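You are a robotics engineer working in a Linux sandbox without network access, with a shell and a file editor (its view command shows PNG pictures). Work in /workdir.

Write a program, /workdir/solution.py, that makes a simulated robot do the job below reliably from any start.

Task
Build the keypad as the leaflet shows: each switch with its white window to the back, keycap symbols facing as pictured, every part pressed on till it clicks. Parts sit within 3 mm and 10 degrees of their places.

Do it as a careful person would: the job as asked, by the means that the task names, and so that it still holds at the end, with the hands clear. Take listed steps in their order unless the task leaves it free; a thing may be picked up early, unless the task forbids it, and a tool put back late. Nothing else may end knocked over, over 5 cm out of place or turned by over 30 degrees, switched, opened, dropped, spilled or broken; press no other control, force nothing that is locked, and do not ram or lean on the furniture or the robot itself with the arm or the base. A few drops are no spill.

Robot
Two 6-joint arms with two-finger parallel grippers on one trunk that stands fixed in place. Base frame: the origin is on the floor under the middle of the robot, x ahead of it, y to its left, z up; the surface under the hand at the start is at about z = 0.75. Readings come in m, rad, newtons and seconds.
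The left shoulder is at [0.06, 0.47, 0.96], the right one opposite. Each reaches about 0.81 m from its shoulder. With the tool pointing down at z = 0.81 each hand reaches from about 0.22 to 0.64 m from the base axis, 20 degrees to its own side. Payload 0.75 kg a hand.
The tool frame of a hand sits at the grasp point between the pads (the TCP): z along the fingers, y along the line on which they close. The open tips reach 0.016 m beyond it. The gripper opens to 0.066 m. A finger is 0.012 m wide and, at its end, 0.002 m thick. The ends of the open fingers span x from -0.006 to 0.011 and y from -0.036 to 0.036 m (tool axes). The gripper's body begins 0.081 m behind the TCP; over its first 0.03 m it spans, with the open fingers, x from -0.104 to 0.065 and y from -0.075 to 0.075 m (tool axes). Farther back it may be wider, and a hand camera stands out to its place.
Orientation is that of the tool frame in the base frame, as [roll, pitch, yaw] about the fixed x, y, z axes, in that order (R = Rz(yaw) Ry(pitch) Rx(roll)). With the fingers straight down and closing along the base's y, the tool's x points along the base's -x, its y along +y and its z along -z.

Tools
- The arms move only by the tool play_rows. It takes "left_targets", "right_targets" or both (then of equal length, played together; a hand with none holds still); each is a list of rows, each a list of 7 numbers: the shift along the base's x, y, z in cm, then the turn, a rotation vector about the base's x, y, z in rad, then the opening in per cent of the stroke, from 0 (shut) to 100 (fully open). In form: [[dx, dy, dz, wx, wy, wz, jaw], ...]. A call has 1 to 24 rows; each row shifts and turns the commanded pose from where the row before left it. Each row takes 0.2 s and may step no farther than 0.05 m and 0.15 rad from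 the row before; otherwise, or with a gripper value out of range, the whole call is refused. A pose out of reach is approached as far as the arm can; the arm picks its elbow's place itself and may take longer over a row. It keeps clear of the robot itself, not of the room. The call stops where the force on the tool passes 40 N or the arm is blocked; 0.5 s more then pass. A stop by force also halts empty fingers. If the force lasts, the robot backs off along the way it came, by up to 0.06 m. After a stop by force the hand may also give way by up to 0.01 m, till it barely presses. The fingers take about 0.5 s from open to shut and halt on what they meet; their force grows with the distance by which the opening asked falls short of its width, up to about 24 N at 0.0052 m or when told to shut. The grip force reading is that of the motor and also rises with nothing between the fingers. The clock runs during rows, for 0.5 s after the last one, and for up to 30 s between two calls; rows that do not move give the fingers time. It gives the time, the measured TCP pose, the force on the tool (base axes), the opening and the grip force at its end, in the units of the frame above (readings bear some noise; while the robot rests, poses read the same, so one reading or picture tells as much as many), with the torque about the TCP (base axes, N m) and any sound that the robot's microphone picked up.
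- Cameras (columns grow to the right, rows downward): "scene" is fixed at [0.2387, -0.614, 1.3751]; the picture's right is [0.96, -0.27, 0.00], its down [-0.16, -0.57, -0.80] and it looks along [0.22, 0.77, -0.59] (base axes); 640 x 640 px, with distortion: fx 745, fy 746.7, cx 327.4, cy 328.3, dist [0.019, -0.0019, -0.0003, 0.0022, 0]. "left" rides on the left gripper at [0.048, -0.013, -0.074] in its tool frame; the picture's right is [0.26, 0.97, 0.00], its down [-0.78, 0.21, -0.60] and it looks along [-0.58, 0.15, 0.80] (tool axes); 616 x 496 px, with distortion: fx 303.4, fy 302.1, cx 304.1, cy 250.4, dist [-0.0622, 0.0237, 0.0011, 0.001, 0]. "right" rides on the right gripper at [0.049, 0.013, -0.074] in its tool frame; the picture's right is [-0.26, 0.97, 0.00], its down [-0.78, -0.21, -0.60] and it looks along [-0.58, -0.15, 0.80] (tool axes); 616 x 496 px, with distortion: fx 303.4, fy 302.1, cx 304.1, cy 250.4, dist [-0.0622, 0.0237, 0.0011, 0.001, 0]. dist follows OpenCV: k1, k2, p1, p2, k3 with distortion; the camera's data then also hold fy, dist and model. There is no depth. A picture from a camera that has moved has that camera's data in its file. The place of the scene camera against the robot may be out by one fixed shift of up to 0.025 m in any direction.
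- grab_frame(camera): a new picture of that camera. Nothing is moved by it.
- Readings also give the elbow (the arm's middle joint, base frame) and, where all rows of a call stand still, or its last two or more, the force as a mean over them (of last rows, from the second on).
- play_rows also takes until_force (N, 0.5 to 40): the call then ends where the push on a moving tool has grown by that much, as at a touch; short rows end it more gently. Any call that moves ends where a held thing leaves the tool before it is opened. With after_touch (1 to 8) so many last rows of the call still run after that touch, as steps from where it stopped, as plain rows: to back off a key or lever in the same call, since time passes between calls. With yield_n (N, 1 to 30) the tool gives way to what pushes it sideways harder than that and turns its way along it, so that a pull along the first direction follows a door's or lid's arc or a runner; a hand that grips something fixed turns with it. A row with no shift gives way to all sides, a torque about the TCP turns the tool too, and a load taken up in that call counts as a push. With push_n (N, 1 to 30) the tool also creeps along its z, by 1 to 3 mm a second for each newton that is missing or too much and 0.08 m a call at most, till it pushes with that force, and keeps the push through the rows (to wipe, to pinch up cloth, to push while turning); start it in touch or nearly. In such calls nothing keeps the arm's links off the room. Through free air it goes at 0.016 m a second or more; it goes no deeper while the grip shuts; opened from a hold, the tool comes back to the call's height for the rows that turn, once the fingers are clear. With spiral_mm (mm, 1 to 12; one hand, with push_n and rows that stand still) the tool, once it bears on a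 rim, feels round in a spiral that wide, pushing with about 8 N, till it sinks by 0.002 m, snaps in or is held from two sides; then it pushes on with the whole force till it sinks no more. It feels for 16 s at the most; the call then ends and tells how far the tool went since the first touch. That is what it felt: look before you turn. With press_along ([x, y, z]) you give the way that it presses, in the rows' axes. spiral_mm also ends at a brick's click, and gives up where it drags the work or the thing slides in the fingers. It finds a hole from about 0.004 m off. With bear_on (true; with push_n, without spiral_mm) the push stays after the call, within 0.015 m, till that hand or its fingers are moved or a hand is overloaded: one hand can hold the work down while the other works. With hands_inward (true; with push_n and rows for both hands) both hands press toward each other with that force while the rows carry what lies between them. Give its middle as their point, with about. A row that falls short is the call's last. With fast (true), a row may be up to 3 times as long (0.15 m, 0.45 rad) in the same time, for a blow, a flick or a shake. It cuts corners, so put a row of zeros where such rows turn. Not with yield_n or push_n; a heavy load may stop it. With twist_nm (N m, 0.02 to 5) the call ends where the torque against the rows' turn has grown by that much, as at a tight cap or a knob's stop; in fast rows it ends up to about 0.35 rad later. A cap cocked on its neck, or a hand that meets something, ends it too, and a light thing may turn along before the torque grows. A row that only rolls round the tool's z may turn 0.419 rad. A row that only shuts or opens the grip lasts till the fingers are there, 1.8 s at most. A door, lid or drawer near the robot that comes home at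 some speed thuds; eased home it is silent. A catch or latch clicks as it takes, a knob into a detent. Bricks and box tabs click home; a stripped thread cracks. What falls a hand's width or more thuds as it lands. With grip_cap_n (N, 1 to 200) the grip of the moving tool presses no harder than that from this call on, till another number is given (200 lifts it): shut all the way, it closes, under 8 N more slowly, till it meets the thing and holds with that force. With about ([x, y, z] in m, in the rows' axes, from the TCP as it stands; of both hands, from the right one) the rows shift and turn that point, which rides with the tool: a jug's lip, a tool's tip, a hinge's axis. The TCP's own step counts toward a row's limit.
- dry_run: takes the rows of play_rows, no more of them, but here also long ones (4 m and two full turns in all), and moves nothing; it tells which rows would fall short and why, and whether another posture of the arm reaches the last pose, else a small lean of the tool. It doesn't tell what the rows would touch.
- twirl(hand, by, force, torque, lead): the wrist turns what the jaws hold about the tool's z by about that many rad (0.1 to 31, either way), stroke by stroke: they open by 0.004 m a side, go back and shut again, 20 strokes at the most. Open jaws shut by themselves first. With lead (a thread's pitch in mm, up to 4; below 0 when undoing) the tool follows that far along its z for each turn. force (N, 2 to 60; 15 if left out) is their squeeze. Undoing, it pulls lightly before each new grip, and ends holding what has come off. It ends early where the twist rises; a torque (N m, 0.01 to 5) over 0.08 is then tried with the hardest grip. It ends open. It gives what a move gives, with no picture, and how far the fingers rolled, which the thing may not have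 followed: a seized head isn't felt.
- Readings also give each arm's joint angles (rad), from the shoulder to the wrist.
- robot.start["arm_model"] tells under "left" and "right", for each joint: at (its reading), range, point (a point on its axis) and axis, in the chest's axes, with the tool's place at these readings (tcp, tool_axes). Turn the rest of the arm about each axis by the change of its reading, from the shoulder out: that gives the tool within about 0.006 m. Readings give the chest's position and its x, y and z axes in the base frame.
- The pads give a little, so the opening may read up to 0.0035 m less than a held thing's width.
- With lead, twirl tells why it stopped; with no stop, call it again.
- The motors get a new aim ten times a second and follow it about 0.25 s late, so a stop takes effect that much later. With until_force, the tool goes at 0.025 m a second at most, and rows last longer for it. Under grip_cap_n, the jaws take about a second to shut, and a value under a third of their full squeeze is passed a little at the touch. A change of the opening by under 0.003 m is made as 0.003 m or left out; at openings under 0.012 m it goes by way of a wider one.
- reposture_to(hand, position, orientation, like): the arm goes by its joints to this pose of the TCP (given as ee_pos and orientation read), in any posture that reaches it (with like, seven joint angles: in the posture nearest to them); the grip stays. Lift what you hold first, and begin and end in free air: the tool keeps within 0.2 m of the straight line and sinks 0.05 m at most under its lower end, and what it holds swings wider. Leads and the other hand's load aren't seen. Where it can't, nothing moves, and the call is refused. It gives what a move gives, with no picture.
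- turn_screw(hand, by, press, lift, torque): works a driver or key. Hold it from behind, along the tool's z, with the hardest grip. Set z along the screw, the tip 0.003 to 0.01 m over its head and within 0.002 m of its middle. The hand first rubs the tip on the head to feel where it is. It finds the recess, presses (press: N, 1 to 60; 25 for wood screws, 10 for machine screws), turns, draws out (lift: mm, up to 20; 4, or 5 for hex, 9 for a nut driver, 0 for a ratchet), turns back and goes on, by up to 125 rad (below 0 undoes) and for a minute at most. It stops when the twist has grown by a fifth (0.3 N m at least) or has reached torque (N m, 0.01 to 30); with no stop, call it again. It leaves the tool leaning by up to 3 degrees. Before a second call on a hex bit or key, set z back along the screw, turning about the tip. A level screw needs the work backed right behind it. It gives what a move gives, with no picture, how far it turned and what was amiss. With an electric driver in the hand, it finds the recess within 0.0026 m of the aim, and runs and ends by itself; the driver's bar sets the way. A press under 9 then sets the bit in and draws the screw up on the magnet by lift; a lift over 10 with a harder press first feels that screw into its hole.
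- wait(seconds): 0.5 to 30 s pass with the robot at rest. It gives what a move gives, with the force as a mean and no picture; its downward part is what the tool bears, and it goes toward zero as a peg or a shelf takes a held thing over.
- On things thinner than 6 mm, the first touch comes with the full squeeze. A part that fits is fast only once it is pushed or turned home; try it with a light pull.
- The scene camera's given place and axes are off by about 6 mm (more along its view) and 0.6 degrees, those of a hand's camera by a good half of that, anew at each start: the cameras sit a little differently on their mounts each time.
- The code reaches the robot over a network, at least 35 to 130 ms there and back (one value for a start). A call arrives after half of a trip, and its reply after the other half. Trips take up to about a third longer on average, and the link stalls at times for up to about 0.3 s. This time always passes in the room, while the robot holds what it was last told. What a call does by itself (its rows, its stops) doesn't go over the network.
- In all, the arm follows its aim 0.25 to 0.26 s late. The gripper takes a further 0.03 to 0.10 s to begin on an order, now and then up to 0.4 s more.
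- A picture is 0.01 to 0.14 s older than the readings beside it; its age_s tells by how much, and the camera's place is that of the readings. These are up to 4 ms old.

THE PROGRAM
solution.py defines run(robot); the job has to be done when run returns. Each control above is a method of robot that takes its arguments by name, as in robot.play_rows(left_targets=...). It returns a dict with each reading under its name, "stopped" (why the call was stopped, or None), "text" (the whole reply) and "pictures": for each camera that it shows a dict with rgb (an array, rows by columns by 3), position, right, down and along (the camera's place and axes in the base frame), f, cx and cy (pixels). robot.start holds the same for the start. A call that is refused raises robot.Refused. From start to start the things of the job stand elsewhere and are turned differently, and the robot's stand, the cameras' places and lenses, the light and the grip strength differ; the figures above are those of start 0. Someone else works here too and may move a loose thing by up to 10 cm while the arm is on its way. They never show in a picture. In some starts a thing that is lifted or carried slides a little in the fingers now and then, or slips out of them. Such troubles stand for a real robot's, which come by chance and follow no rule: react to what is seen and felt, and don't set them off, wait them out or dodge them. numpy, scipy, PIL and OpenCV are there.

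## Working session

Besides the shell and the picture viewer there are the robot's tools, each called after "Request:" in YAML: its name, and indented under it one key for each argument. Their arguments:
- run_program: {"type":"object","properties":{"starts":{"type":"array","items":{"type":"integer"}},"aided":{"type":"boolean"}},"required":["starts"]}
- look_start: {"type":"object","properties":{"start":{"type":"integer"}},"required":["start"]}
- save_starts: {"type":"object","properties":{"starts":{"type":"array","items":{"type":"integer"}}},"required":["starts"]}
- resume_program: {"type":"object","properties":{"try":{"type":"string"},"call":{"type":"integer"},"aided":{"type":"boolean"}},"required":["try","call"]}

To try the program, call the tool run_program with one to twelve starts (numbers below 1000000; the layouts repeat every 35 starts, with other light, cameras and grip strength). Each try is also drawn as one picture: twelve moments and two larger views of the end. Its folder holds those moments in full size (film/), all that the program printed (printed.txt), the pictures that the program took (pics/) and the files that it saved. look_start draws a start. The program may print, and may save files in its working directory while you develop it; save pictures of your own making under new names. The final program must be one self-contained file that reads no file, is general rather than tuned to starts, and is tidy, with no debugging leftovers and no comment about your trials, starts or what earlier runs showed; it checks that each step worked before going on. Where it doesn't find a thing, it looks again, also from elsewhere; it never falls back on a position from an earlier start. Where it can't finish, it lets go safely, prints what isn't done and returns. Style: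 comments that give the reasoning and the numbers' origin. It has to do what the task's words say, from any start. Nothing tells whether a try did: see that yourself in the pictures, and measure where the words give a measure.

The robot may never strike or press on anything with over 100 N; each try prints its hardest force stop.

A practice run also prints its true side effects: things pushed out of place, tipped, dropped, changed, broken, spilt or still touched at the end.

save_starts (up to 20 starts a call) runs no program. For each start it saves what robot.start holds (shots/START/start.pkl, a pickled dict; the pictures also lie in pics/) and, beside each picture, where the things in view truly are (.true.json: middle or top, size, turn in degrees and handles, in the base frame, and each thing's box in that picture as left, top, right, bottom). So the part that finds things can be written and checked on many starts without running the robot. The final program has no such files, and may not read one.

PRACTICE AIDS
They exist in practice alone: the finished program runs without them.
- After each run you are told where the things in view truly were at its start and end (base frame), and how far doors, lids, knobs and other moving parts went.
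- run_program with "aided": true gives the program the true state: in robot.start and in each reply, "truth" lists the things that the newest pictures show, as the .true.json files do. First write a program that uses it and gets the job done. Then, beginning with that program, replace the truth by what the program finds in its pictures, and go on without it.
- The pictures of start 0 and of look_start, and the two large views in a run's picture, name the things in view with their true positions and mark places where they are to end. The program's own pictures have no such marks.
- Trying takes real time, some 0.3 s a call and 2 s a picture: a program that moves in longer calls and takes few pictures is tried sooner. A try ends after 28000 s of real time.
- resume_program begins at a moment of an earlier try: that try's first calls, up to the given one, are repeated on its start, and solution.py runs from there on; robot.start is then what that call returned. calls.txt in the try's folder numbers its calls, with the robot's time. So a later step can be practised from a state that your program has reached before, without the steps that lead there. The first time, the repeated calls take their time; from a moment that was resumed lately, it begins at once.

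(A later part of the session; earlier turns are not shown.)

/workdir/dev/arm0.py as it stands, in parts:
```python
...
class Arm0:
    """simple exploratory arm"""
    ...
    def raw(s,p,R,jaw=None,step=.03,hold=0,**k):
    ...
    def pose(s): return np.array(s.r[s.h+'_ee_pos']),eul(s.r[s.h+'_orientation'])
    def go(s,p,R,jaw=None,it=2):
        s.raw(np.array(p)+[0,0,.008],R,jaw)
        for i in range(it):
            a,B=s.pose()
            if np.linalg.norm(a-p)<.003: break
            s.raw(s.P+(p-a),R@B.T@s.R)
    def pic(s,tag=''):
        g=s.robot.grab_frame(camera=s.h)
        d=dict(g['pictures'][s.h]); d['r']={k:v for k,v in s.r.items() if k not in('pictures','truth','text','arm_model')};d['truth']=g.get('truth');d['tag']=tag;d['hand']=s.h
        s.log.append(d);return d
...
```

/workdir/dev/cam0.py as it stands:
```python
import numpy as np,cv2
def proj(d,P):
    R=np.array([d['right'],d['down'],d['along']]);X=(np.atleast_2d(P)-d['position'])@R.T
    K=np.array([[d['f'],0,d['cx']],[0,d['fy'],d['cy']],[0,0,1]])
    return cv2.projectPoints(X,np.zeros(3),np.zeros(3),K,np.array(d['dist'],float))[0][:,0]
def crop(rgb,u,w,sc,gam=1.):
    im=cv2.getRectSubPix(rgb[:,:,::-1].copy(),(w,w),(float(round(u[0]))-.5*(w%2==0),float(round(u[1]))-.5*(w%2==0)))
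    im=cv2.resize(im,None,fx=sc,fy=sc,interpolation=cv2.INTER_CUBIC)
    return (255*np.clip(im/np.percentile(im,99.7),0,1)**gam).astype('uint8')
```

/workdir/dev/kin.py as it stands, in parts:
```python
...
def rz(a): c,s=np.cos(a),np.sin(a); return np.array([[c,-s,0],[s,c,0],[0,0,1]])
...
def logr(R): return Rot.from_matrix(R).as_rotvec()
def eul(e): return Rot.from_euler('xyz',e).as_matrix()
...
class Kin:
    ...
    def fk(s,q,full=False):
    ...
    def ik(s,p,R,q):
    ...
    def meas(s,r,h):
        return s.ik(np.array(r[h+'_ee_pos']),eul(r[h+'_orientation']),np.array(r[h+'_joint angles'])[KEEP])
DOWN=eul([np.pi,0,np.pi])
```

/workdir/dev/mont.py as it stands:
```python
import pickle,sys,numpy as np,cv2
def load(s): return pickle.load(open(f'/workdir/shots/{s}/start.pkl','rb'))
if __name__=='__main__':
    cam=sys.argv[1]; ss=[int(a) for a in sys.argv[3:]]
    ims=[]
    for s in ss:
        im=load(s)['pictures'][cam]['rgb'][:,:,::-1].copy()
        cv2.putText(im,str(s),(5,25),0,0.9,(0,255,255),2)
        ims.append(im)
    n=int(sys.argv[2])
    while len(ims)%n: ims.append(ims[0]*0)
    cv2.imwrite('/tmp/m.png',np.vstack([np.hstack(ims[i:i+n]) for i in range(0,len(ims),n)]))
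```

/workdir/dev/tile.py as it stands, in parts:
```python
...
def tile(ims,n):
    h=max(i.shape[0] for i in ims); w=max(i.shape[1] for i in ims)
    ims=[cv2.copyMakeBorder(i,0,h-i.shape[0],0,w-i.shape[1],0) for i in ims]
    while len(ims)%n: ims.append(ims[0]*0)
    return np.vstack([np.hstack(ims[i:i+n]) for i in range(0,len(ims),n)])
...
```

View /tmp/m.png

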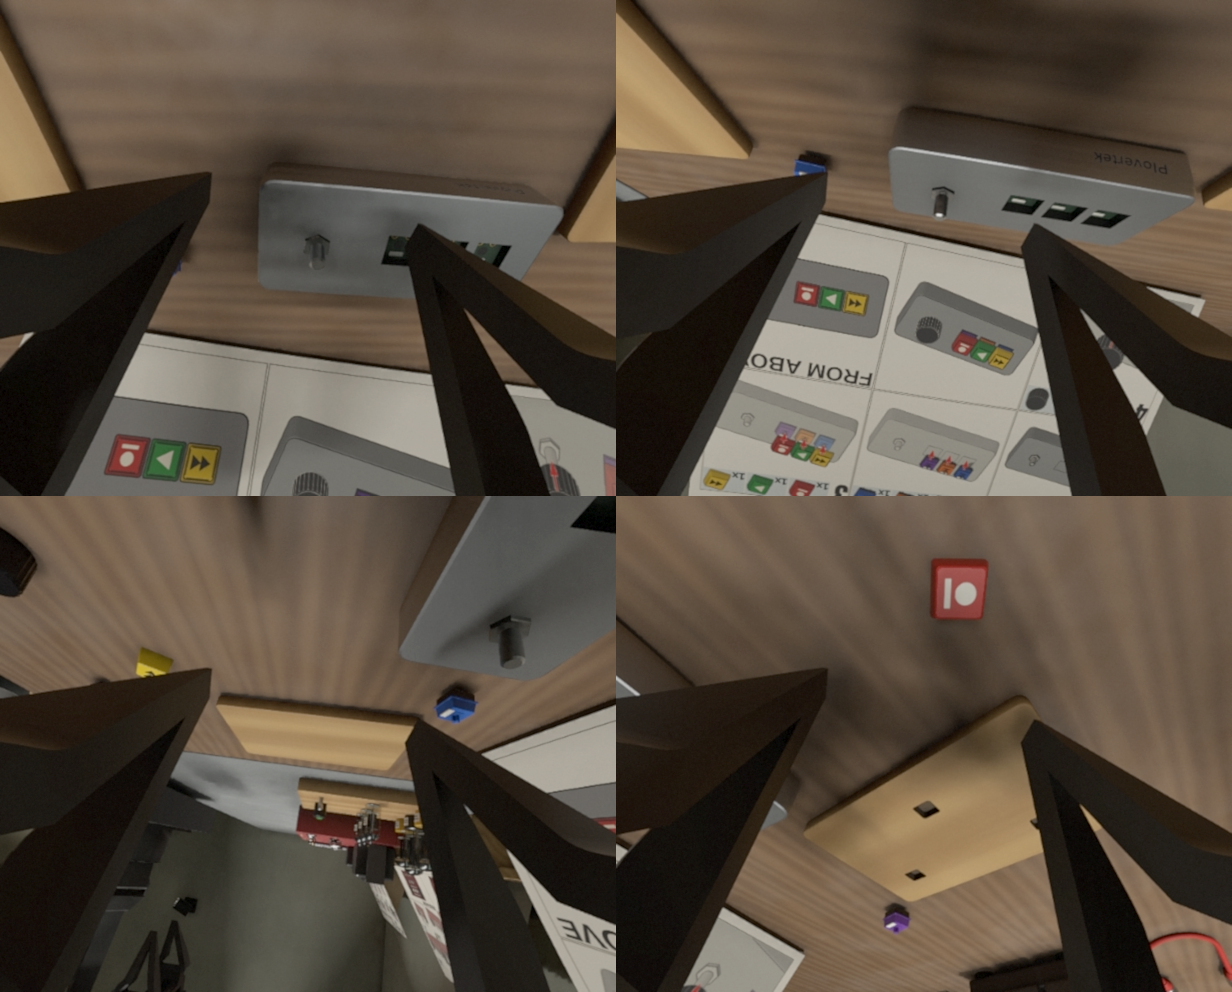

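```bash
cd /workdir; cat > dev/an2.py <<'E'
import sys;sys.path.insert(0,'/workdir/dev')
import pickle,numpy as np
from kin import *
from mont import load
np.set_printoptions(precision=1,suppress=True,linewidth=170)
st,h=10,'left'
_,_,log=pickle.load(open(f'runs/005_start{st}/log.pkl','rb'))
k=Kin(h); s=load(st)
qc=np.array([l[0][h] for l in log]); q=np.array([k.meas(l[1],h) for l in log])
R0=eul(s[h+'_orientation'])
qc=np.array([k.ik(k.fk(a)[0]+[0,0,.0086],k.fk(a)[1]@R0.T@DOWN,a) for a in qc])
for i in range(13,40):
    print(i,log[i][2:],'dqc',(qc[i]-qc[i-1])*1000,'dq',(q[i]-q[i-1])*1000,'e',(qc[i]-q[i])*1000)
E
python3 dev/an2.py
```

```text
13 (9, 0) dqc [-273.9  150.1 -121.9  -62.4   63.6  306.5] dq [-268.8  129.4 -112.8  -60.4   65.   299.4] e [ -4.3  -7.8 -16.9  -2.2   3.1   9.4]
14 (1, 2) dqc [0. 0. 0. 0. 0. 0.] dq [-0.1  0.7 -1.6 -0.   0.8 -0.1] e [ -4.2  -8.5 -15.3  -2.2   2.3   9.5]
15 (1, 0) dqc [ -8.9 -12.2  13.1  14.3 -32.2 -17.9] dq [ -8.6   0.2  -0.4  12.1 -28.5  -5.9] e [ -4.5 -20.9  -1.9  -0.   -1.4  -2.5]
16 (1, 0) dqc [16.3 14.8  7.7 16.  11.4 -7.2] dq [  6.4  -0.2   9.5  18.1   4.1 -12.4] e [ 5.4 -6.  -3.7 -2.1  5.8  2.7]
17 (1, 0) dqc [ -2.7 -17.9   2.3  -5.7 -19.8   0.8] dq [  0.7   0.9   3.2  -8.2 -15.    2.3] e [  2.  -24.7  -4.6   0.3   0.9   1.2]
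18 (1, 0) dqc [ 7.1 17.2 -1.9  1.2  2.3 -3.6] dq [ 6.8  0.7  2.   3.4 -2.3 -3.9] e [ 2.3 -8.2 -8.5 -1.9  5.5  1.5]
19 (1, 0) dqc [-11.3  -3.4  -3.6  12.4  56.7  -5.3] dq [-0.6  0.1  0.5  9.6 53.2 -0.2] e [ -8.5 -11.7 -12.7   0.8   8.9  -3.5]
20 (1, 0) dqc [ -4.8  -7.9  19.6 -27.6   1.7  -4.1] dq [ -8.2  -1.5  15.3 -22.4   1.3  -6.9] e [ -5.1 -18.1  -8.3  -4.3   9.3  -0.8]
21 (1, 0) dqc [ 10.5   5.9  14.1  -9.  -14.2  50. ] dq [  2.3   0.7  11.6  -9.6 -11.2  41.8] e [  3.1 -12.9  -5.8  -3.7   6.3   7.5]
22 (1, 0) dqc [ -9.6  -6.5  25.6  -4.1 -22.7 -23.5] dq [ -0.4   0.5  23.3  -1.2 -20.9 -17. ] e [ -6.1 -19.9  -3.5  -6.6   4.5   1. ]
23 (1, 0) dqc [  2.3 -30.8   8.1 -31.5  -1.9  17.3] dq [ -1.7 -15.4   2.9 -33.1  -0.7   9.7] e [ -2.  -35.2   1.7  -5.    3.3   8.5]
24 (1, 0) dqc [ 0.1 19.2 15.6 -5.1 17.2  4.8] dq [ 0.2  0.1 17.6 -6.4 16.7  9.6] e [ -2.1 -16.2  -0.2  -3.7   3.8   3.7]
25 (1, 2) dqc [0. 0. 0. 0. 0. 0.] dq [ 0.8 -0.3  3.  -1.  -0.7  1.3] e [ -3.  -15.8  -3.3  -2.6   4.5   2.4]
26 (6, 0) dqc [ 400.6 -117.    21.7   24.    20.   652. ] dq [ 399.5 -101.9   35.1   22.6   18.6  646.7] e [ -1.9 -30.9 -16.7  -1.3   6.    7.7]
27 (1, 2) dqc [0. 0. 0. 0. 0. 0.] dq [ 0.1 -4.1  0.2 -2.5 -3.8  6.3] e [ -2.  -26.8 -16.9   1.2   9.8   1.3]
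28 (1, 0) dqc [ -9.1  -4.7  -4.5  22.  -20.8  -4.6] dq [ -1.7  -2.   -2.6  16.3 -16.9   0.4] e [ -9.5 -29.5 -18.9   6.8   5.9  -3.7]
29 (1, 0) dqc [  0.1  -4.3 -19.4 -11.4  25.8 -15.5] dq [ -4.2  -2.6 -22.7  -0.5  27.3 -16.9] e [ -5.2 -31.2 -15.6  -4.1   4.4  -2.2]
30 (1, 0) dqc [ -4.8 -44.3   7.7   3.9 -47.9  16.2] dq [ -2.2 -51.6   0.2  -2.2 -48.8  11.6] e [ -7.7 -23.9  -8.1   2.    5.3   2.3]
31 (1, 0) dqc [-12.8 -15.9   7.4   8.9   5.9  14.2] dq [-15.8 -16.6   6.1  11.2   2.7   7.5] e [ -4.8 -23.1  -6.9  -0.3   8.6   9. ]
32 (1, 0) dqc [-17.5  21.  -36.8 -17.5 -16.9  15.8] dq [-17.3   9.6 -31.3 -15.3  -4.5  18.4] e [ -5.  -11.7 -12.4  -2.5  -3.9   6.4]
33 (1, 0) dqc [ -7.1 -13.7  11.1  -2.3  -1.8 -28. ] dq [ -5.4   0.3  -0.2  -4.6  -8.7 -15. ] e [ -6.7 -25.7  -1.1  -0.2   3.   -6.6]
34 (1, 0) dqc [ -1.5  -4.8 -31.4  25.9 -43.3   2.4] dq [ -0.2  -1.3 -21.2  24.4 -35.1  -2.7] e [ -8.  -29.2 -11.4   1.2  -5.2  -1.6]
35 (1, 0) dqc [-19.8  15.2  25.5 -10.8   0.7  12.3] dq [-20.6   0.7  11.9 -10.7  -4.3   4.8] e [ -7.3 -14.6   2.3   1.1  -0.2   5.9]
36 (1, 0) dqc [-8.4  5.8  1.4 -3.6 -1.4 22.1] dq [-5.9  4.9  2.  -4.5 -2.7 27.4] e [ -9.7 -13.8   1.7   2.    1.1   0.5]
37 (1, 0) dqc [ 17.6 -13.3  -5.7  -7.9   3.3   8.5] dq [ 7.2  0.4 -0.6 -1.   0.2  4.7] e [  0.6 -27.4  -3.5  -4.9   4.2   4.3]
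38 (1, 2) dqc [0. 0. 0. 0. 0. 0.] dq [ 0.7  0.  -0.  -0.2  0.   0.8] e [ -0.1 -27.5  -3.4  -4.7   4.1   3.5]
39 (10, 0) dqc [-114.1  121.9  -34.3   -4.2  111.3 -184.4] dq [-105.7  103.1  -22.9   -7.9  108.5 -177.8] e [ -8.5  -8.6 -14.9  -1.1   6.9  -3.2]
```

```bash
cd /workdir; cat > solution.py <<'E'
import sys; sys.path.insert(0,'/workdir/dev')
from arm0 import *
np.set_printoptions(precision=1,suppress=True)
def wrap(a): return (a+np.pi)%(2*np.pi)-np.pi
def run(robot):
    a=Arm0(robot,'left'); s=robot.start
    b=Arm0(robot,'right'); b.raw([.25,-.3,1.0],DOWN)
    T={t['name']:t for t in s['truth']}
    def upd(pic=None):
        if pic: a.pic(pic); tr=a.log[-1]['truth']
        else: tr=a.r['truth']
        T.update({t['name']:t for t in tr})
    def extra():
        L=[l for l in a.r['text'].split('\n') if not l.startswith(('left','right','chest','t:'))]
        return f"{L} F{a.r['left_force']} w{a.r['left_grip_width']} p{a.r['left_ee_pos']}"
    def rel(name):
        c=T['keypad case']; t=T[name]
        return (rz(-np.radians(c['yaw']))@(np.array(t['centre'])-c['centre'])*1000, wrap(np.radians(t['yaw']-c['yaw']))*57.3,t['tilt'])
    for name,hx,zg,zt in [('orange key switch',-.019,.0085,.0235+.004),('red keycap',-.019,.001,.038),('volume knob',.036,.004,.041)]:
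        t=T[name]; c=np.array(t['centre'])
        cy=np.radians(T['keypad case']['yaw']); k=0 if abs(wrap(cy))<abs(wrap(cy+np.pi)) else np.pi
        yaw=wrap(np.radians(t['yaw'])+k) if 'knob' not in name else 0
        R=rz(yaw)@DOWN
        a.raw(np.r_[a.P[:2],.85],a.R);a.raw(np.r_[c[:2],.85],R,55)
        a.go(np.r_[c[:2],.80],R);upd('pre '+name); c=np.array(T[name]['centre'])
        a.go(np.r_[c[:2],.80],R)
        a.go(np.r_[c[:2],.766+zg],R)
        a.raw(a.P,a.R,0,hold=3); print(name,'grip',extra()); upd('grip '+name)
        a.raw(a.P+[0,0,.08],a.R); upd('lift '+name)
        p,Rm=a.pose(); print('in hand',Rm.T@(np.array(T[name]['centre'])-p)*1000,T[name])
        cs=T['keypad case']; cy=np.radians(cs['yaw'])
        R=rz(wrap(cy+k))@DOWN
        a.go(np.r_[cs['centre'][:2],.85],R); upd('over');cs=T['keypad case']; cy=np.radians(cs['yaw'])
        R=rz(wrap(cy+k))@DOWN
        goal=np.array(cs['centre'])+rz(cy)@[hx,0,0]
        z=.766+zg+zt
        a.go(np.r_[goal[:2],z+.02],R)
        for i in range(4):
            upd('hover')
            e=goal-T[name]['centre']; dy=wrap(cy-np.radians(T[name]['yaw'])) if 'knob' not in name else 0
            print('hover',rel(name),a.r['left_ee_pos'])
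            if i<3: a.raw(a.P+np.r_[e[:2],-.005],rz(dy)@a.R,step=.002)
        a.r=robot.play_rows(left_targets=[[0,0,0,0,0,0,0]]*10,push_n=15,spiral_mm=4)
        print('spiral',extra()); upd('in'); print(rel(name))
        a.P,a.R=a.pose()
        a.raw(a.P,a.R,45,hold=2); print('open',extra())
        a.raw(a.P+[0,0,.06],a.R);upd('after'); print(rel(name),extra())
    pickle.dump(a.log,open('log.pkl','wb'))
E
```

```text
(no output)
```

Request:
run_program:
  starts: [19]
  aided: true

```text
start 19: the program ran to its end; ended at 401 s after 157 calls; force stops 1, the hardest at 45 N; side effects: none; picture: runs/007_start19/film.png
truly, at the start (base frame, m): keypad case middle [0.433, 0.052, 0.767], turned 14.0 degrees; blue key switch middle [0.33, 0.067, 0.759], turned 49.0 degrees; orange key switch middle [0.527, 0.143, 0.759], turned -29.0 degrees; purple key switch middle [0.382, 0.166, 0.759], turned -29.0 degrees; yellow keycap middle [0.294, 0.024, 0.755], turned -90.0 degrees; green keycap middle [0.296, -0.125, 0.755], turned -11.0 degrees; red keycap middle [0.532, -0.098, 0.755], turned -114.0 degrees; volume knob middle [0.518, -0.043, 0.758], turned 52.0 degrees; keycap rack middle [0.399, -0.07, 0.755], turned -90.0 degrees; fuse middle [0.407, -0.253, 0.77], turned -90.0 degrees; switch rack middle [0.399, 0.25, 0.755], turned -90.0 degrees; preamp valve middle [0.477, -0.253, 0.789], turned -90.0 degrees; fuse cap middle [0.407, -0.305, 0.78], turned -90.0 degrees; power valve middle [0.549, -0.253, 0.8], turned -90.0 degrees; valve rack middle [0.477, -0.305, 0.76], turned -90.0 degrees; pilot lamp lens middle [0.407, -0.357, 0.778], turned -90.0 degrees
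truly, at the end (base frame, m): keypad case middle [0.211, 0.295, 0.767], turned 99.0 degrees; blue key switch middle [0.304, 0.068, 0.757], turned 67.0 degrees; orange key switch middle [0.214, 0.276, 0.774], turned 99.0 degrees; purple key switch middle [0.299, 0.084, 0.758], turned -93.0 degrees; yellow keycap middle [0.294, 0.024, 0.755], turned -90.0 degrees; green keycap middle [0.296, -0.125, 0.755], turned -11.0 degrees; red keycap middle [0.532, -0.098, 0.755], turned -114.0 degrees; volume knob middle [0.518, -0.043, 0.758], turned 52.0 degrees; yellow power lead middle [0.233, 0.547, 0.752]; switch rack middle [0.404, 0.271, 0.755], turned -106.0 degrees; fuse cap middle [0.407, -0.305, 0.78], turned -90.0 degrees; red patch lead middle [0.335, 0.547, 0.754]; pilot lamp lens middle [0.407, -0.357, 0.778], turned -90.0 degrees; fuse middle [0.407, -0.253, 0.77], turned -90.0 degrees; preamp valve middle [0.477, -0.305, 0.789], turned -90.0 degrees; preamp valve middle [0.477, -0.253, 0.789], turned -90.0 degrees
 0.8116]
hover (array([-18.9,  -1.5,  28. ]), np.float64(0.0), 2) [0.4164, 0.0498, 0.8067]
spiral ['the left tool went since the first touch: [0.0012, -0.0003, -0.0008]'] F[7.8, -12.4, 7.5] w0.0146 p[0.4185, 0.0496, 0.7884]
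(array([-17.7,  -0.7,  11. ]), np.float64(1.0000736613927395), 5)
open [] F[-4.0, 5.3, -0.3] w0.0295 p[0.4181, 0.0495, 0.7889]
(array([-19.4,   0.4,   7. ]), np.float64(0.0), 0) [] F[-0.2, 0.0, -4.1] w0.0295 p[0.411, 0.0591, 0.8187]
red keycap grip [] F[-7.2, 3.2, 6.8] w0.0088 p[0.2993, 0.2316, 0.79]
in hand [404.9  82.3  70.1] {'name': 'red keycap', 'centre': [0.532, -0.098, 0.755], 'size': [0.018, 0.018, 0.01], 'yaw': -114.0, 'tilt': 0, 'foot_top_z': [0.75, 0.76]}
hover (array([-444.9, -239.5,  -12. ]), np.float64(145.01068090194886), 0) [0.2841, 0.1507, 0.8222]
hover (array([-444.9, -239.5,  -12. ]), np.float64(145.01068090194886), 0) [0.191, 0.2436, 0.8274]
hover (array([-444.9, -239.5,  -12. ]), np.float64(145.01068090194886), 0) [0.1911, 0.2439, 0.8277]
hover (array([-444.9, -239.5,  -12. ]), np.float64(145.01068090194886), 0) [0.191, 0.2438, 0.828]
spiral [] F[0.7, -0.6, -0.2] w0.0 p[0.191, 0.2438, 0.828]
(array([-444.9, -239.5,  -12. ]), np.float64(145.01068090194886), 0)
open [] F[3.7, -2.7, -0.2] w0.0294 p[0.1939, 0.2405, 0.8301]
(array([-444.9, -239.5,  -12. ]), np.float64(145.01068090194886), 0) [] F[0.5, 1.4, -4.7] w0.03 p[0.1882, 0.248, 0.8833]
volume knob grip ['stops so far: 1, the hardest at 45 N'] F[-6.7, 5.9, 3.4] w0.0 p[0.4462, 0.017, 0.766]
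in hand [-70.1 -63.   70.2] {'name': 'volume knob', 'centre': [0.518, -0.043, 0.758], 'size': [0.022, 0.022, 0.015], 'yaw': 52.0, 'tilt': 0, 'foot_top_z': [0.75, 0.765]}
hover (array([-381.9, -250.3,   -9. ]), np.float64(-47.00346208545929), 0) [0.2052, 0.3315, 0.8297]
hover (array([-381.9, -250.3,   -9. ]), np.float64(-47.00346208545929), 0) [0.1853, 0.3545, 0.8319]
hover (array([-381.9, -250.3,   -9. ]), np.float64(-47.00346208545929), 0) [0.1852, 0.3545, 0.832]
hover (array([-381.9, -250.3,   -9. ]), np.float64(-47.00346208545929), 0) [0.1851, 0.3554, 0.8327]
spiral ['stops so far: 1, the hardest at 45 N'] F[0.6, -0.1, -1.3] w0.0 p[0.1851, 0.3554, 0.8327]
(array([-381.9, -250.3,   -9. ]), np.float64(-47.00346208545929), 0)
open ['stops so far: 1, the hardest at 45 N'] F[12.9, 4.4, -4.7] w0.0269 p[0.1957, 0.3569, 0.8347]
(array([-381.9, -250.3,   -9. ]), np.float64(-47.00346208545929), 0) ['stops so far: 1, the hardest at 45 N'] F[-0.2, 1.8, -5.4] w0.03 p[0.1825, 0.3585, 0.89]
```

```bash
cd /workdir; head -8 runs/007_start19/printed.txt | cut -c1-260; python3 - <<'E'
import sys;sys.path.insert(0,'/workdir/dev')
from cam0 import *;from tile import tile
import pickle
log=pickle.load(open('runs/007_start19/log.pkl','rb'))
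ims=[]
for d in [log[i] for i in (1,2,4,7,8,9)]:
    im=crop(d['rgb'],(308,190),260,1.9,.7); cv2.putText(im,d['tag'],(3,14),0,0.5,(0,255,255),1);ims.append(im)
cv2.imwrite('/tmp/m.png',tile(ims,3))
E
```

```text
orange key switch grip [] F[-2.0, 2.4, 0.4] w0.0146 p[0.5274, 0.1428, 0.7711]
in hand [-0.5 -2.9 11.3] {'name': 'orange key switch', 'centre': [0.526, 0.14, 0.827], 'size': [0.016, 0.016, 0.018], 'yaw': -29.0, 'tilt': 2, 'foot_top_z': [0.817, 0.836]}
hover (array([-22.8,  -0.5,  38. ]), np.float64(0.0), 2) [0.413, 0.0492, 0.8161]
hover (array([-22.1,  -1.7,  37. ]), np.float64(0.0), 2) [0.4139, 0.0488, 0.8154]
hover (array([-19.9,  -1.2,  33. ]), np.float64(0.0), 2) [0.4158, 0.0493, 0.8116]
hover (array([-18.9,  -1.5,  28. ]), np.float64(0.0), 2) [0.4164, 0.0498, 0.8067]
spiral ['the left tool went since the first touch: [0.0012, -0.0003, -0.0008]'] F[7.8, -12.4, 7.5] w0.0146 p[0.4185, 0.0496, 0.7884]
(array([-17.7,  -0.7,  11. ]), np.float64(1.0000736613927395), 5)
```

View /tmp/m.png

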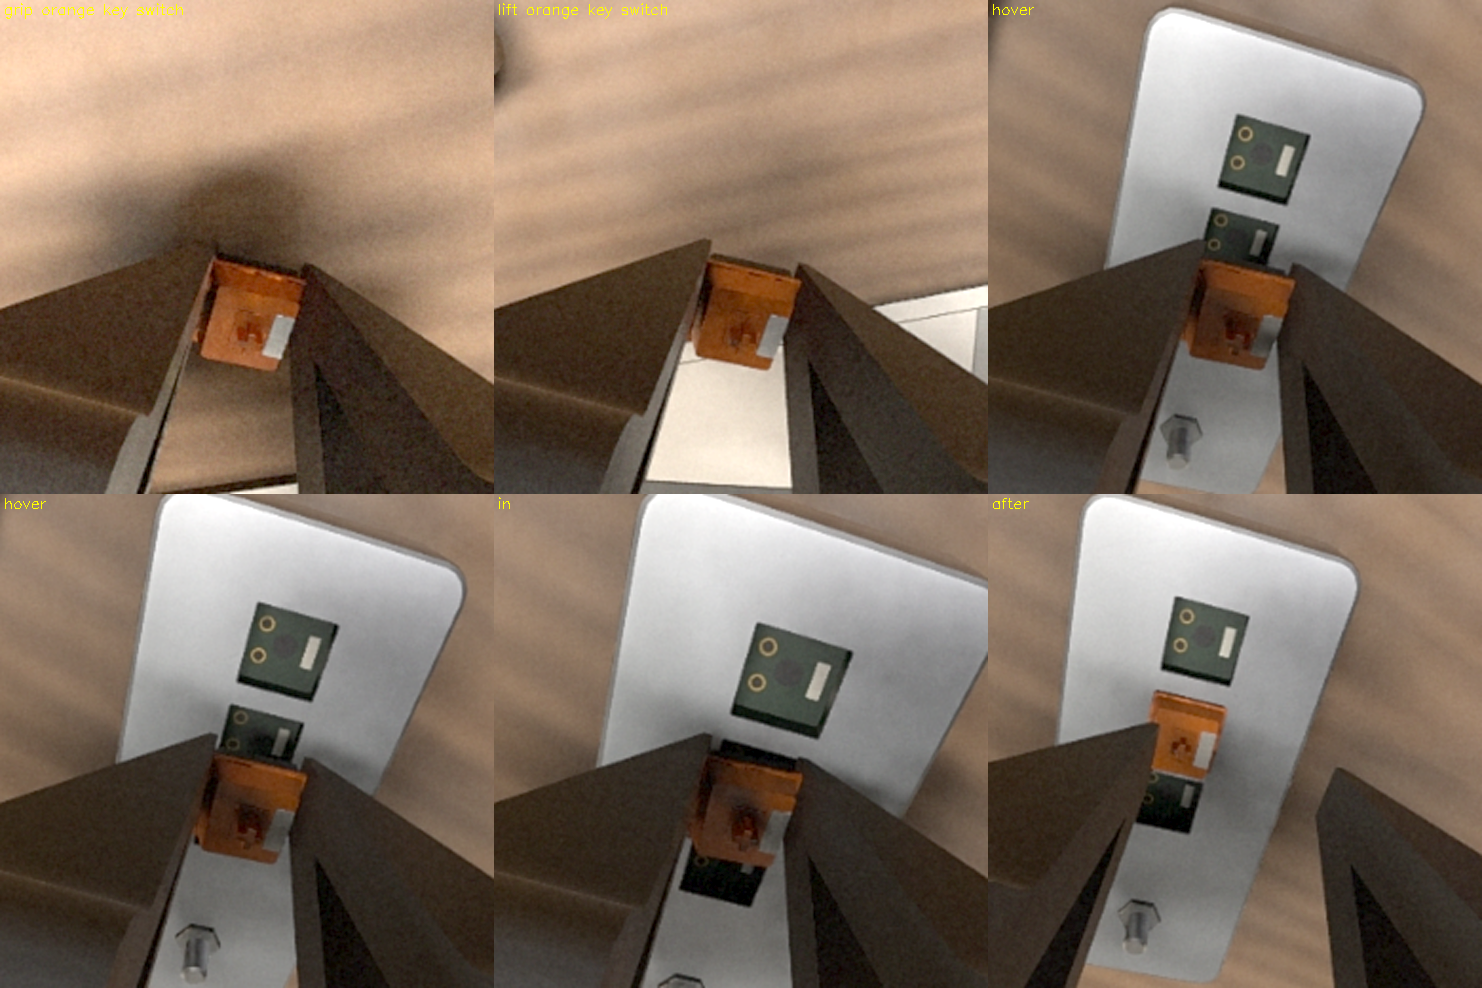

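```bash
cd /workdir; cat > solution.py <<'E'
import sys; sys.path.insert(0,'/workdir/dev')
from arm0 import *
def run(robot):
    H=['left','right']; A={h:Arm0(robot,h) for h in H}; log=[]
    def go(Q,n):
        a={}
        for h in H:
            p,R=A[h].k.fk(Q[h]); 
            a[h+'_targets']=[list((p-A[h].P)*100/n)+list(logr(R@A[h].R.T)/n)+[100]]*n
            A[h].P,A[h].R=p,R
        r=robot.play_rows(**a); r.pop('truth',None); log.append(({h:Q[h].copy() for h in H},r,n))
    for p in ([.40,.15,.86],[.40,.02,.86]):
        Q={h:A[h].k.ik(np.array(p)*[1,A[h].k.sg,1]+([0,0,0] if h=='left' else [0,-.15,0]),DOWN,A[h].q) for h in H}
        go(Q,10)
        for sg,n in [(1,5),(-1,14),(1,14)]:
            for i in range(n):
                for h in H: Q[h]=Q[h]+sg*np.array([2,4,3,2,2,2])*1e-3
                go(Q,2)
        for rep in range(4):
          for n in (1,3,6):
            for sg in (-1,1):
                for h in H: Q[h]=Q[h]+sg*np.array([20,40,-30,20,20,20])*1e-3*(1 if rep%2 else np.array([1,1,-1,1,-1,1]))
                go(Q,n)
    pickle.dump(log,open('log.pkl','wb'))
E
cat > dev/an3.py <<'E'
import sys;sys.path.insert(0,'/workdir/dev')
import pickle,numpy as np,glob
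from kin import *
np.set_printoptions(precision=1,suppress=True,linewidth=170)
f=sorted(glob.glob('runs/008*/log.pkl'))
log=pickle.load(open(f[0],'rb'));h='left';k=Kin(h)
qc=np.array([l[0][h] for l in log]); q=np.array([k.meas(l[1],h) for l in log])
for i in range(1,46):
    J=k.fk(q[i],True)[2]
    tau=J[:3,:3].T@log[i][1][h+'_force']
    print(i,log[i][2],'dq',(q[i]-q[i-1])*1000,'e',(qc[i]-q[i])*1000,'tau',np.round(tau*10))
E
```

```text
(no output)
```

Request:
run_program:
  starts: [10,25]
  aided: true

```text
start 10: the program ran to its end; ended at 131 s after 116 calls; force stops 0; side effects: none; picture: runs/008_start10/film.png
truly, at the start (base frame, m): keypad case middle [0.459, 0.04, 0.767], turned -90.0 degrees; blue key switch middle [0.4, 0.116, 0.759], turned -114.0 degrees; orange key switch middle [0.348, 0.117, 0.759], turned -79.0 degrees; purple key switch middle [0.452, 0.292, 0.759], turned -18.0 degrees; yellow keycap middle [0.562, 0.143, 0.755], turned -61.0 degrees; green keycap middle [0.388, 0.042, 0.755], turned 15.0 degrees; red keycap middle [0.273, -0.01, 0.755], turned 132.0 degrees; volume knob middle [0.549, 0.015, 0.758], turned 11.0 degrees; keycap rack middle [0.449, -0.12, 0.755], turned -90.0 degrees; switch rack middle [0.449, 0.2, 0.755], turned -90.0 degrees; preamp valve middle [0.527, -0.303, 0.789], turned -90.0 degrees; power valve middle [0.599, -0.303, 0.8], turned -90.0 degrees; pilot lamp lens middle [0.457, -0.407, 0.778], turned -90.0 degrees; valve rack middle [0.527, -0.355, 0.76], turned -90.0 degrees; rectifier valve middle [0.599, -0.355, 0.804], turned -90.0 degrees; preamp valve middle [0.527, -0.407, 0.789], turned -90.0 degrees
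truly, at the end (base frame, m): keypad case middle [0.459, 0.04, 0.767], turned -90.0 degrees; blue key switch middle [0.4, 0.116, 0.759], turned -114.0 degrees; orange key switch middle [0.348, 0.117, 0.759], turned -79.0 degrees; purple key switch middle [0.452, 0.292, 0.759], turned -18.0 degrees; yellow keycap middle [0.562, 0.143, 0.755], turned -61.0 degrees; green keycap middle [0.388, 0.042, 0.755], turned 15.0 degrees; red keycap middle [0.273, -0.01, 0.755], turned 132.0 degrees; volume knob middle [0.549, 0.015, 0.758], turned 11.0 degrees; keycap rack middle [0.449, -0.12, 0.755], turned -90.0 degrees; fuse middle [0.457, -0.303, 0.77], turned -90.0 degrees; preamp valve middle [0.527, -0.303, 0.789], turned -90.0 degrees; switch rack middle [0.449, 0.2, 0.755], turned -90.0 degrees; valve rack middle [0.527, -0.355, 0.76], turned -90.0 degrees; power valve middle [0.599, -0.303, 0.8], turned -90.0 degrees; preamp valve middle [0.527, -0.407, 0.789], turned -90.0 degrees; rectifier valve middle [0.599, -0.355, 0.804], turned -90.0 degrees

start 25: the program ran to its end; ended at 134 s after 116 calls; force stops 0; side effects: none; picture: runs/008_start25/film.png
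truly, at the start (base frame, m): keypad case middle [0.459, -0.06, 0.767], turned -90.0 degrees; blue key switch middle [0.356, -0.101, 0.759], turned 9.0 degrees; orange key switch middle [0.428, 0.224, 0.759], turned -112.0 degrees; purple key switch middle [0.523, -0.024, 0.759], turned 132.0 degrees; yellow keycap middle [0.541, -0.095, 0.755], turned 78.0 degrees; green keycap middle [0.269, -0.294, 0.755], turned -17.0 degrees; red keycap middle [0.551, -0.274, 0.755], turned 83.0 degrees; volume knob middle [0.308, 0.003, 0.758], turned -175.0 degrees; switch rack middle [0.449, 0.1, 0.755], turned -90.0 degrees; keycap rack middle [0.449, -0.22, 0.755], turned -90.0 degrees; red patch lead middle [0.385, 0.397, 0.754]; yellow power lead middle [0.283, 0.397, 0.752]; fuse middle [0.457, -0.403, 0.77], turned -90.0 degrees; preamp valve middle [0.527, -0.403, 0.789], turned -90.0 degrees; fuse cap middle [0.457, -0.455, 0.78], turned -90.0 degrees; leaflet middle [0.718, -0.022, 0.883], turned -78.0 degrees
truly, at the end (base frame, m): keypad case middle [0.459, -0.06, 0.767], turned -90.0 degrees; blue key switch middle [0.356, -0.101, 0.759], turned 9.0 degrees; orange key switch middle [0.428, 0.224, 0.759], turned -112.0 degrees; purple key switch middle [0.523, -0.024, 0.759], turned 132.0 degrees; yellow keycap middle [0.541, -0.095, 0.755], turned 78.0 degrees; green keycap middle [0.269, -0.294, 0.755], turned -17.0 degrees; red keycap middle [0.551, -0.274, 0.755], turned 83.0 degrees; volume knob middle [0.308, 0.003, 0.758], turned -175.0 degrees; keycap rack middle [0.449, -0.22, 0.755], turned -90.0 degrees; switch rack middle [0.449, 0.1, 0.755], turned -90.0 degrees; fuse middle [0.457, -0.403, 0.77], turned -90.0 degrees; preamp valve middle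 [0.527, -0.403, 0.789], turned -90.0 degrees; fuse cap middle [0.457, -0.455, 0.78], turned -90.0 degrees; power valve middle [0.599, -0.403, 0.8], turned -90.0 degrees; preamp valve middle [0.527, -0.455, 0.789], turned -90.0 degrees; valve rack middle [0.527, -0.455, 0.76], turned -90.0 degrees
```

```bash
cd /workdir; python3 dev/an3.py
```

```text
1 2 dq [ 0.2  3.1 -3.6  1.  -4.4 -0.2] e [-1.8 -8.5 -8.6  0.8  5.2  0.5] tau [ 1. -8.  3.]
2 2 dq [-0.3  6.7  0.2  1.9  8.  -1.3] e [  0.4 -11.2  -5.9   0.9  -0.8   3.8] tau [ 2. -3.  8.]
3 2 dq [-0.6  1.   1.6  1.7 -4.   0.6] e [ 3.1 -8.2 -4.4  1.2  5.2  5.2] tau [ -5. -12.  -3.]
4 2 dq [0.7 4.3 2.2 3.8 2.8 1.9] e [ 4.4 -8.5 -3.6 -0.6  4.4  5.2] tau [ -1. -10.  -5.]
5 2 dq [ 1.6  6.1  0.2 -1.7  4.9  4.1] e [  4.8 -10.6  -0.9   3.    1.5   3.1] tau [ -6. -11.  -7.]
6 2 dq [-0.5 -0.1  1.4  2.4 -1.9 -1.5] e [  3.2 -14.5  -5.2  -1.3   1.3   2.6] tau [-3. -9. -9.]
7 2 dq [ 0.3  0.4 -0.7 -0.8  1.   0.7] e [  0.9 -18.9  -7.5  -2.5  -1.7  -0. ] tau [1. 4. 9.]
8 2 dq [ 0.2 -1.3  0.2 -3.4 -3.2 -5.3] e [ -1.2 -21.6 -10.7  -1.1  -0.5   3.3] tau [ 3. 12. 22.]
9 2 dq [ -0.6   0.4  -3.8  -0.5 -10.   -2.1] e [ -2.7 -26.   -9.9  -2.6   7.5   3.4] tau [  4.   2. -16.]
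10 2 dq [-0.1 -0.4 -0.7 -3.4  5.3 -0.6] e [ -4.6 -29.6 -12.2  -1.2   0.3   2. ] tau [ 1. 23. 22.]
11 2 dq [-3.6  0.7 -3.9 -0.2  1.8 -5.4] e [ -3.  -34.2 -11.3  -3.   -3.5   5.4] tau [ 3. 21. 12.]
12 2 dq [-2.5 -5.7  0.3  2.1 -8.7 -2.3] e [ -2.5 -32.5 -14.6  -7.2   3.1   5.7] tau [ 5. 22. 10.]
13 2 dq [  0.3  -2.8  -4.6 -10.9  -0.1   1.4] e [ -4.8 -33.7 -13.    1.7   1.2   2.3] tau [ 3. 25. 14.]
14 2 dq [-3.2 -3.6 -4.3  0.4 -2.  -1.4] e [ -3.6 -34.1 -11.8  -0.8   1.2   1.7] tau [ 7. 16. -4.]
15 2 dq [-2.4 -2.5 -3.1  2.  -2.8 -3.3] e [ -3.2 -35.6 -11.7  -4.7   2.1   3. ] tau [ 7. 19.  5.]
16 2 dq [-1.7 -7.8 -1.3 -0.8 -2.4 -1.3] e [ -3.6 -31.8 -13.4  -5.9   2.5   2.3] tau [ 6. 14. -6.]
17 2 dq [-0.8 -2.2 -1.  -9.2 -1.5 -0.6] e [ -4.7 -33.7 -15.4   1.3   2.    0.9] tau [ 2. 24.  7.]
18 2 dq [-1.6 -4.7 -1.7 -1.1 -2.2 -1.2] e [ -5.2 -32.9 -16.7   0.4   2.2   0.1] tau [ 6. 19.  8.]
19 2 dq [-3.2 -2.2 -6.   1.3  1.9 -4.9] e [ -4.  -34.7 -13.7  -3.   -1.7   3.1] tau [ 2. 25. 13.]
20 2 dq [-0.8 -1.9 -0.1  1.4 -7.1 -1.6] e [ -1.2 -28.8 -10.6  -2.3   7.4   6.7] tau [  5.   1. -26.]
21 2 dq [ 0.8 -0.2 -0.5 -1.9  4.9  1.7] e [  0.  -24.6  -7.1   1.5   4.6   7. ] tau [ -0.  -1. -18.]
22 2 dq [-0.2 -1.   1.2  1.2  2.7  6.3] e [  2.3 -19.6  -5.3   2.4   3.8   2.7] tau [ -7.  -2. -10.]
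23 2 dq [ 0.6  1.7  0.4 -0.2  0.8  1.8] e [  3.6 -17.3  -2.6   4.6   5.    2.9] tau [ -0. -14. -22.]
24 2 dq [ 0.6 -1.1  4.6  5.9  5.2 -2. ] e [  5.1 -12.2  -4.3   0.7   1.8   6.9] tau [ -5. -16. -20.]
25 2 dq [ 1.5  0.9  2.   3.7  0.7 -0.1] e [ 5.5 -9.1 -3.3 -1.1  3.1  9. ] tau [ -1. -15. -14.]
26 2 dq [ 4.4  4.6  0.8 -2.4  6.   7.5] e [ 3.2 -9.8 -1.1  3.3 -0.9  3.5] tau [ -0. -10.  -5.]
27 2 dq [ 0.1  1.1  8.8  9.9 -1.8 -0.2] e [ 5.1 -6.9 -6.9 -4.6  2.9  5.7] tau [ 0. -9.  4.]
28 2 dq [ 3.5  2.7  0.8 -3.3 -0.8  3.8] e [ 3.6 -5.7 -4.7  0.6  5.7  3.9] tau [ -1. -16. -13.]
29 2 dq [ 2.1  4.2  3.2 -0.3  2.5  4.4] e [ 3.5 -5.9 -4.8  3.   5.2  1.5] tau [ -3. -14. -11.]
30 2 dq [1.2 3.2 4.3 1.3 1.  0.5] e [ 4.3 -5.1 -6.1  3.6  6.2  3. ] tau [ -4. -18. -12.]
31 2 dq [0.4 5.1 2.9 7.  1.4 1.1] e [ 5.9 -6.2 -6.  -1.3  6.8  3.9] tau [  4. -12.  -7.]
32 2 dq [1.7 6.5 0.6 1.4 4.2 1.8] e [ 6.3 -8.7 -3.6 -0.7  4.6  4.1] tau [-3. -8. -1.]
33 2 dq [ 4.2  5.   2.2 -1.6  4.   4.7] e [ 4.  -9.7 -2.9  2.9  2.5  1.5] tau [-2. -8.  2.]
34 1 dq [-11.9 -10.5 -22.2 -10.2  21.3 -16.2] e [ -4.1 -39.1 -10.6  -6.9   1.3  -2.4] tau [ 3. 19.  9.]
35 1 dq [ 14.1   9.7  17.5   9.9 -18.5  10.4] e [ 1.9 -8.9  1.9  3.2 -0.2  7.2] tau [  1. -15. -10.]
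36 3 dq [-15.9 -10.5 -16.1 -11.5  19.2 -10.6] e [ -2.2 -38.4 -12.   -5.2   0.5  -2.2] tau [ 5. 27. 10.]
37 3 dq [ 13.2  10.   20.5  11.3 -21.7   7.9] e [ 4.6 -8.4 -2.5  3.4  2.2  9.9] tau [ -5. -13. -10.]
38 6 dq [-13.4 -10.4 -24.  -11.2  22.7  -8.1] e [ -1.9 -38.   -8.5  -5.3  -0.5  -1.9] tau [ 1. 23. 13.]
39 6 dq [ 14.9   8.8  27.1  11.4 -25.7  10.5] e [ 3.2 -6.8 -5.6  3.2  5.2  7.5] tau [ -3. -17. -11.]
40 1 dq [-12.3 -10.8  22.7 -13.8 -10.9 -11.9] e [ -4.5 -36.    1.7  -3.   -4.   -0.5] tau [  3.  -3. -33.]
41 1 dq [14.1  9.1 -6.7 13.8  3.6 15.6] e [  1.3  -5.1 -21.6   3.1  12.4   3.9] tau [-7.  9. 33.]
42 3 dq [-16.1 -13.7  11.5  -9.6 -10.1 -18.4] e [ -2.6 -31.4  -3.1  -7.2   2.5   2.3] tau [  0.  -3. -33.]
43 3 dq [ 14.1  15.3 -15.    7.8  16.1  17.2] e [  3.3  -6.7 -18.1   5.    6.3   5.1] tau [-0.  5. 32.]
44 6 dq [-14.6 -15.7  16.2  -8.9 -13.4 -18.2] e [ -2.1 -31.   -4.3  -6.2  -0.2   3.3] tau [  8.  -2. -33.]
45 6 dq [ 10.4  13.8 -13.3  12.7  10.4  14.3] e [  7.5  -4.8 -21.    1.1   9.4   9. ] tau [-4. 10. 33.]
```

```bash
cd /workdir; cat > solution.py <<'E'
import sys; sys.path.insert(0,'/workdir/dev')
from arm0 import *
def run(robot):
    a=Arm0(robot,'left'); a.raw([.40,.15,.88],DOWN); log=[]
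    a.raw([.40,.15,.88],DOWN,hold=3)
    for ax,st,n in [(3,.0015,22),(5,.0015,22),(0,.025,24)]:
        for i in range(n):
            row=[0]*6+[100]; row[ax]=st
            r=robot.play_rows(left_targets=[row]); r.pop('truth',None); log.append((ax,r))
    pickle.dump(log,open('log.pkl','wb'))
E
cat > dev/an3.py <<'E'
import sys;sys.path.insert(0,'/workdir/dev')
import pickle,numpy as np,glob
from kin import *
np.set_printoptions(precision=1,suppress=True,linewidth=170)
f=sorted(glob.glob('runs/009*/log.pkl'))
log=pickle.load(open(f[0],'rb'));h='left';k=Kin(h)
q=np.array([k.meas(l[1],h) for l in log])
for ax in (3,5,0):
    I=[i for i,l in enumerate(log) if l[0]==ax]
    for j in range(6): print(ax,'j',j+1,((q[I]-q[I[0]])*1000)[:,j].round().astype(int))
    print(np.array([log[i][1]['left_force'] for i in I]).T.round().astype(int))
E
```

```text
(no output)
```

Request:
run_program:
  starts: [10]
  aided: true

```text
start 10: the program ran to its end; ended at 56 s after 70 calls; force stops 0; side effects: none; picture: runs/009_start10/film.png
truly, at the start (base frame, m): keypad case middle [0.459, 0.04, 0.767], turned -90.0 degrees; blue key switch middle [0.4, 0.116, 0.759], turned -114.0 degrees; orange key switch middle [0.348, 0.117, 0.759], turned -79.0 degrees; purple key switch middle [0.452, 0.292, 0.759], turned -18.0 degrees; yellow keycap middle [0.562, 0.143, 0.755], turned -61.0 degrees; green keycap middle [0.388, 0.042, 0.755], turned 15.0 degrees; red keycap middle [0.273, -0.01, 0.755], turned 132.0 degrees; volume knob middle [0.549, 0.015, 0.758], turned 11.0 degrees; keycap rack middle [0.449, -0.12, 0.755], turned -90.0 degrees; switch rack middle [0.449, 0.2, 0.755], turned -90.0 degrees; preamp valve middle [0.527, -0.303,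 0.789], turned -90.0 degrees; power valve middle [0.599, -0.303, 0.8], turned -90.0 degrees; pilot lamp lens middle [0.457, -0.407, 0.778], turned -90.0 degrees; valve rack middle [0.527, -0.355, 0.76], turned -90.0 degrees; rectifier valve middle [0.599, -0.355, 0.804], turned -90.0 degrees; preamp valve middle [0.527, -0.407, 0.789], turned -90.0 degrees
truly, at the end (base frame, m): keypad case middle [0.459, 0.04, 0.767], turned -90.0 degrees; blue key switch middle [0.4, 0.116, 0.759], turned -114.0 degrees; orange key switch middle [0.348, 0.117, 0.759], turned -79.0 degrees; purple key switch middle [0.452, 0.292, 0.759], turned -18.0 degrees; yellow keycap middle [0.562, 0.143, 0.755], turned -61.0 degrees; green keycap middle [0.388, 0.042, 0.755], turned 15.0 degrees; red keycap middle [0.273, -0.01, 0.755], turned 132.0 degrees; volume knob middle [0.549, 0.015, 0.758], turned 11.0 degrees; switch rack middle [0.449, 0.2, 0.755], turned -90.0 degrees; keycap rack middle [0.449, -0.12, 0.755], turned -90.0 degrees; leaflet middle [0.705, 0.055, 0.883], turned -94.0 degrees; preamp valve middle [0.527, -0.303, 0.789], turned -90.0 degrees; red patch lead middle [0.385, 0.497, 0.754]; power valve middle [0.599, -0.303, 0.8], turned -90.0 degrees; yellow power lead middle [0.283, 0.497, 0.752]; pilot lamp lens middle [0.457, -0.407, 0.778], turned -90.0 degrees
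```

```bash
cd /workdir; python3 dev/an3.py
```

```text
3 j 1 [ 0  0  0 -1 -1 -1  0  0  0  0  0  0 -1  0 -1 -1  0  0  1  1  3  4]
3 j 2 [ 0  1  1  1  2  2  2  2  2  2  7  8  7  7  8  8  7  8  9  9  9 10]
3 j 3 [  0  -3  -2  -3  -3  -4  -4  -4  -5  -5 -14 -15 -15 -15 -17 -17 -15 -15 -19 -18 -19 -20]
3 j 4 [  0   0  -1   1  -5  -5  -6  -6  -6  -6 -11 -10 -10 -10 -17 -17 -19 -19 -24 -23 -23 -24]
3 j 5 [ 0  2  1  0  4  5  7  7  7  8 16 18 19 19 19 19 17 17 26 24 25 27]
3 j 6 [ 0  0 -2 -3 -3 -3 -2 -2 -2 -2 -2  1  0  0  2  2  3  3  8  7 10 11]
[[-7 -6 -5 -1 -8 -6 -6 -6 -6 -6 -7 -6 -6 -7 -3 -3 -2 -2 -8 -7 -5 -7]
 [ 6  5  4  2  7  5  7  6  7  5  7  7  7  7  4  3  4  3  8  8  6  7]
 [ 1  0  1  0  0  0  0  0  0  1  0  1  0  0  1  1  1  2  0  0  0  0]]
5 j 1 [0 0 1 1 1 1 1 1 1 1 1 1 2 2 2 2 2 2 2 2 2 2]
5 j 2 [0 0 1 1 2 5 5 6 5 5 5 6 5 5 5 5 5 5 5 6 6 6]
5 j 3 [ 0  0  0 -1 -2 -7 -7 -7 -8 -8 -8 -8 -8 -8 -7 -7 -7 -7 -7 -9 -8 -8]
5 j 4 [ 0  0 -5 -5 -4 -5 -4 -4 -4 -4 -4 -4 -4 -4 -2 -2 -2 -2 -2 -2 -3 -3]
5 j 5 [0 0 5 5 5 7 8 8 6 5 5 5 5 5 5 5 5 6 6 4 1 1]
5 j 6 [ 0  0 13 14 13 14 14 14 21 21 21 23 23 23 28 28 28 28 28 36 37 37]
[[-3 -2 -7 -7 -7 -7 -5 -5  3  1  2  2  2  2 -1 -2 -2 -2 -2  1  4  4]
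 [ 4  2  8  7  8  6  5  6  0  0 -1 -1 -1 -1  3  2  3  2  3 -1 -2 -3]
 [ 1  0 -1  0  0  0  0  0  0  1  1  0  0  0  1  0  0  0  0  0  0  1]]
0 j 1 [ 0  0  0  0  0  0  0  0  0  0  0  0  0  0 -1 -1 -1 -1  0  0  0  0 -1 -1]
0 j 2 [0 0 0 0 0 0 0 0 0 1 1 0 1 1 1 1 2 2 1 2 2 2 3 4]
0 j 3 [  0   0   0   0   0   0   0  -1  -1  -1  -4  -3  -4  -4  -4  -5  -6  -7  -6  -7  -8  -8  -9 -10]
0 j 4 [ 0  0  0  0  0  0  0  0  0  0 -1  0  0  0  0  0  0  0  0  0  0  0  0  0]
0 j 5 [0 0 0 0 0 0 0 0 1 1 4 3 3 3 3 4 5 5 5 6 6 6 7 7]
0 j 6 [ 0  0  0  0  0  0  0  0  0  0  1  0  0  0 -1 -1 -1 -1  0  0  0 -1 -1 -1]
[[-1 -2 -1 -1 -1 -1 -4 -3 -4 -3 -7 -7 -2 -2 -3 -7 -7 -7 -8 -7 -6 -8 -7 -8]
 [ 1  1  0  2  1  1  3  3  3  4  6  6  2  2  2  7  7  7  7  5  5  7  6  5]
 [ 1  0  0  0  0  1  0  0  0  0  1  0  0  0  1 -1  0  1  1  1 -1 -1  0  1]]
```

```bash
cd /workdir; cat > solution.py <<'E'
import sys; sys.path.insert(0,'/workdir/dev')
from arm0 import *
def run(robot):
    a=Arm0(robot,'left'); a.raw([.40,.15,.88],DOWN); log=[]
    a.raw([.40,.15,.88],DOWN,hold=3)
    for ax,st,n in [(3,.0015,22),(5,.0015,22),(0,.025,24)]:
        for i in range(n):
            row=[0]*6+[100]; row[ax]=st; row[5]+=.02
            r=robot.play_rows(left_targets=[row,[0,0,0,0,0,-.02,100]]); r.pop('truth',None); log.append((ax,r))
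    pickle.dump(log,open('log.pkl','wb'))
E
sed -i 's/009/010/' dev/an3.py
```

```text
(no output)
```

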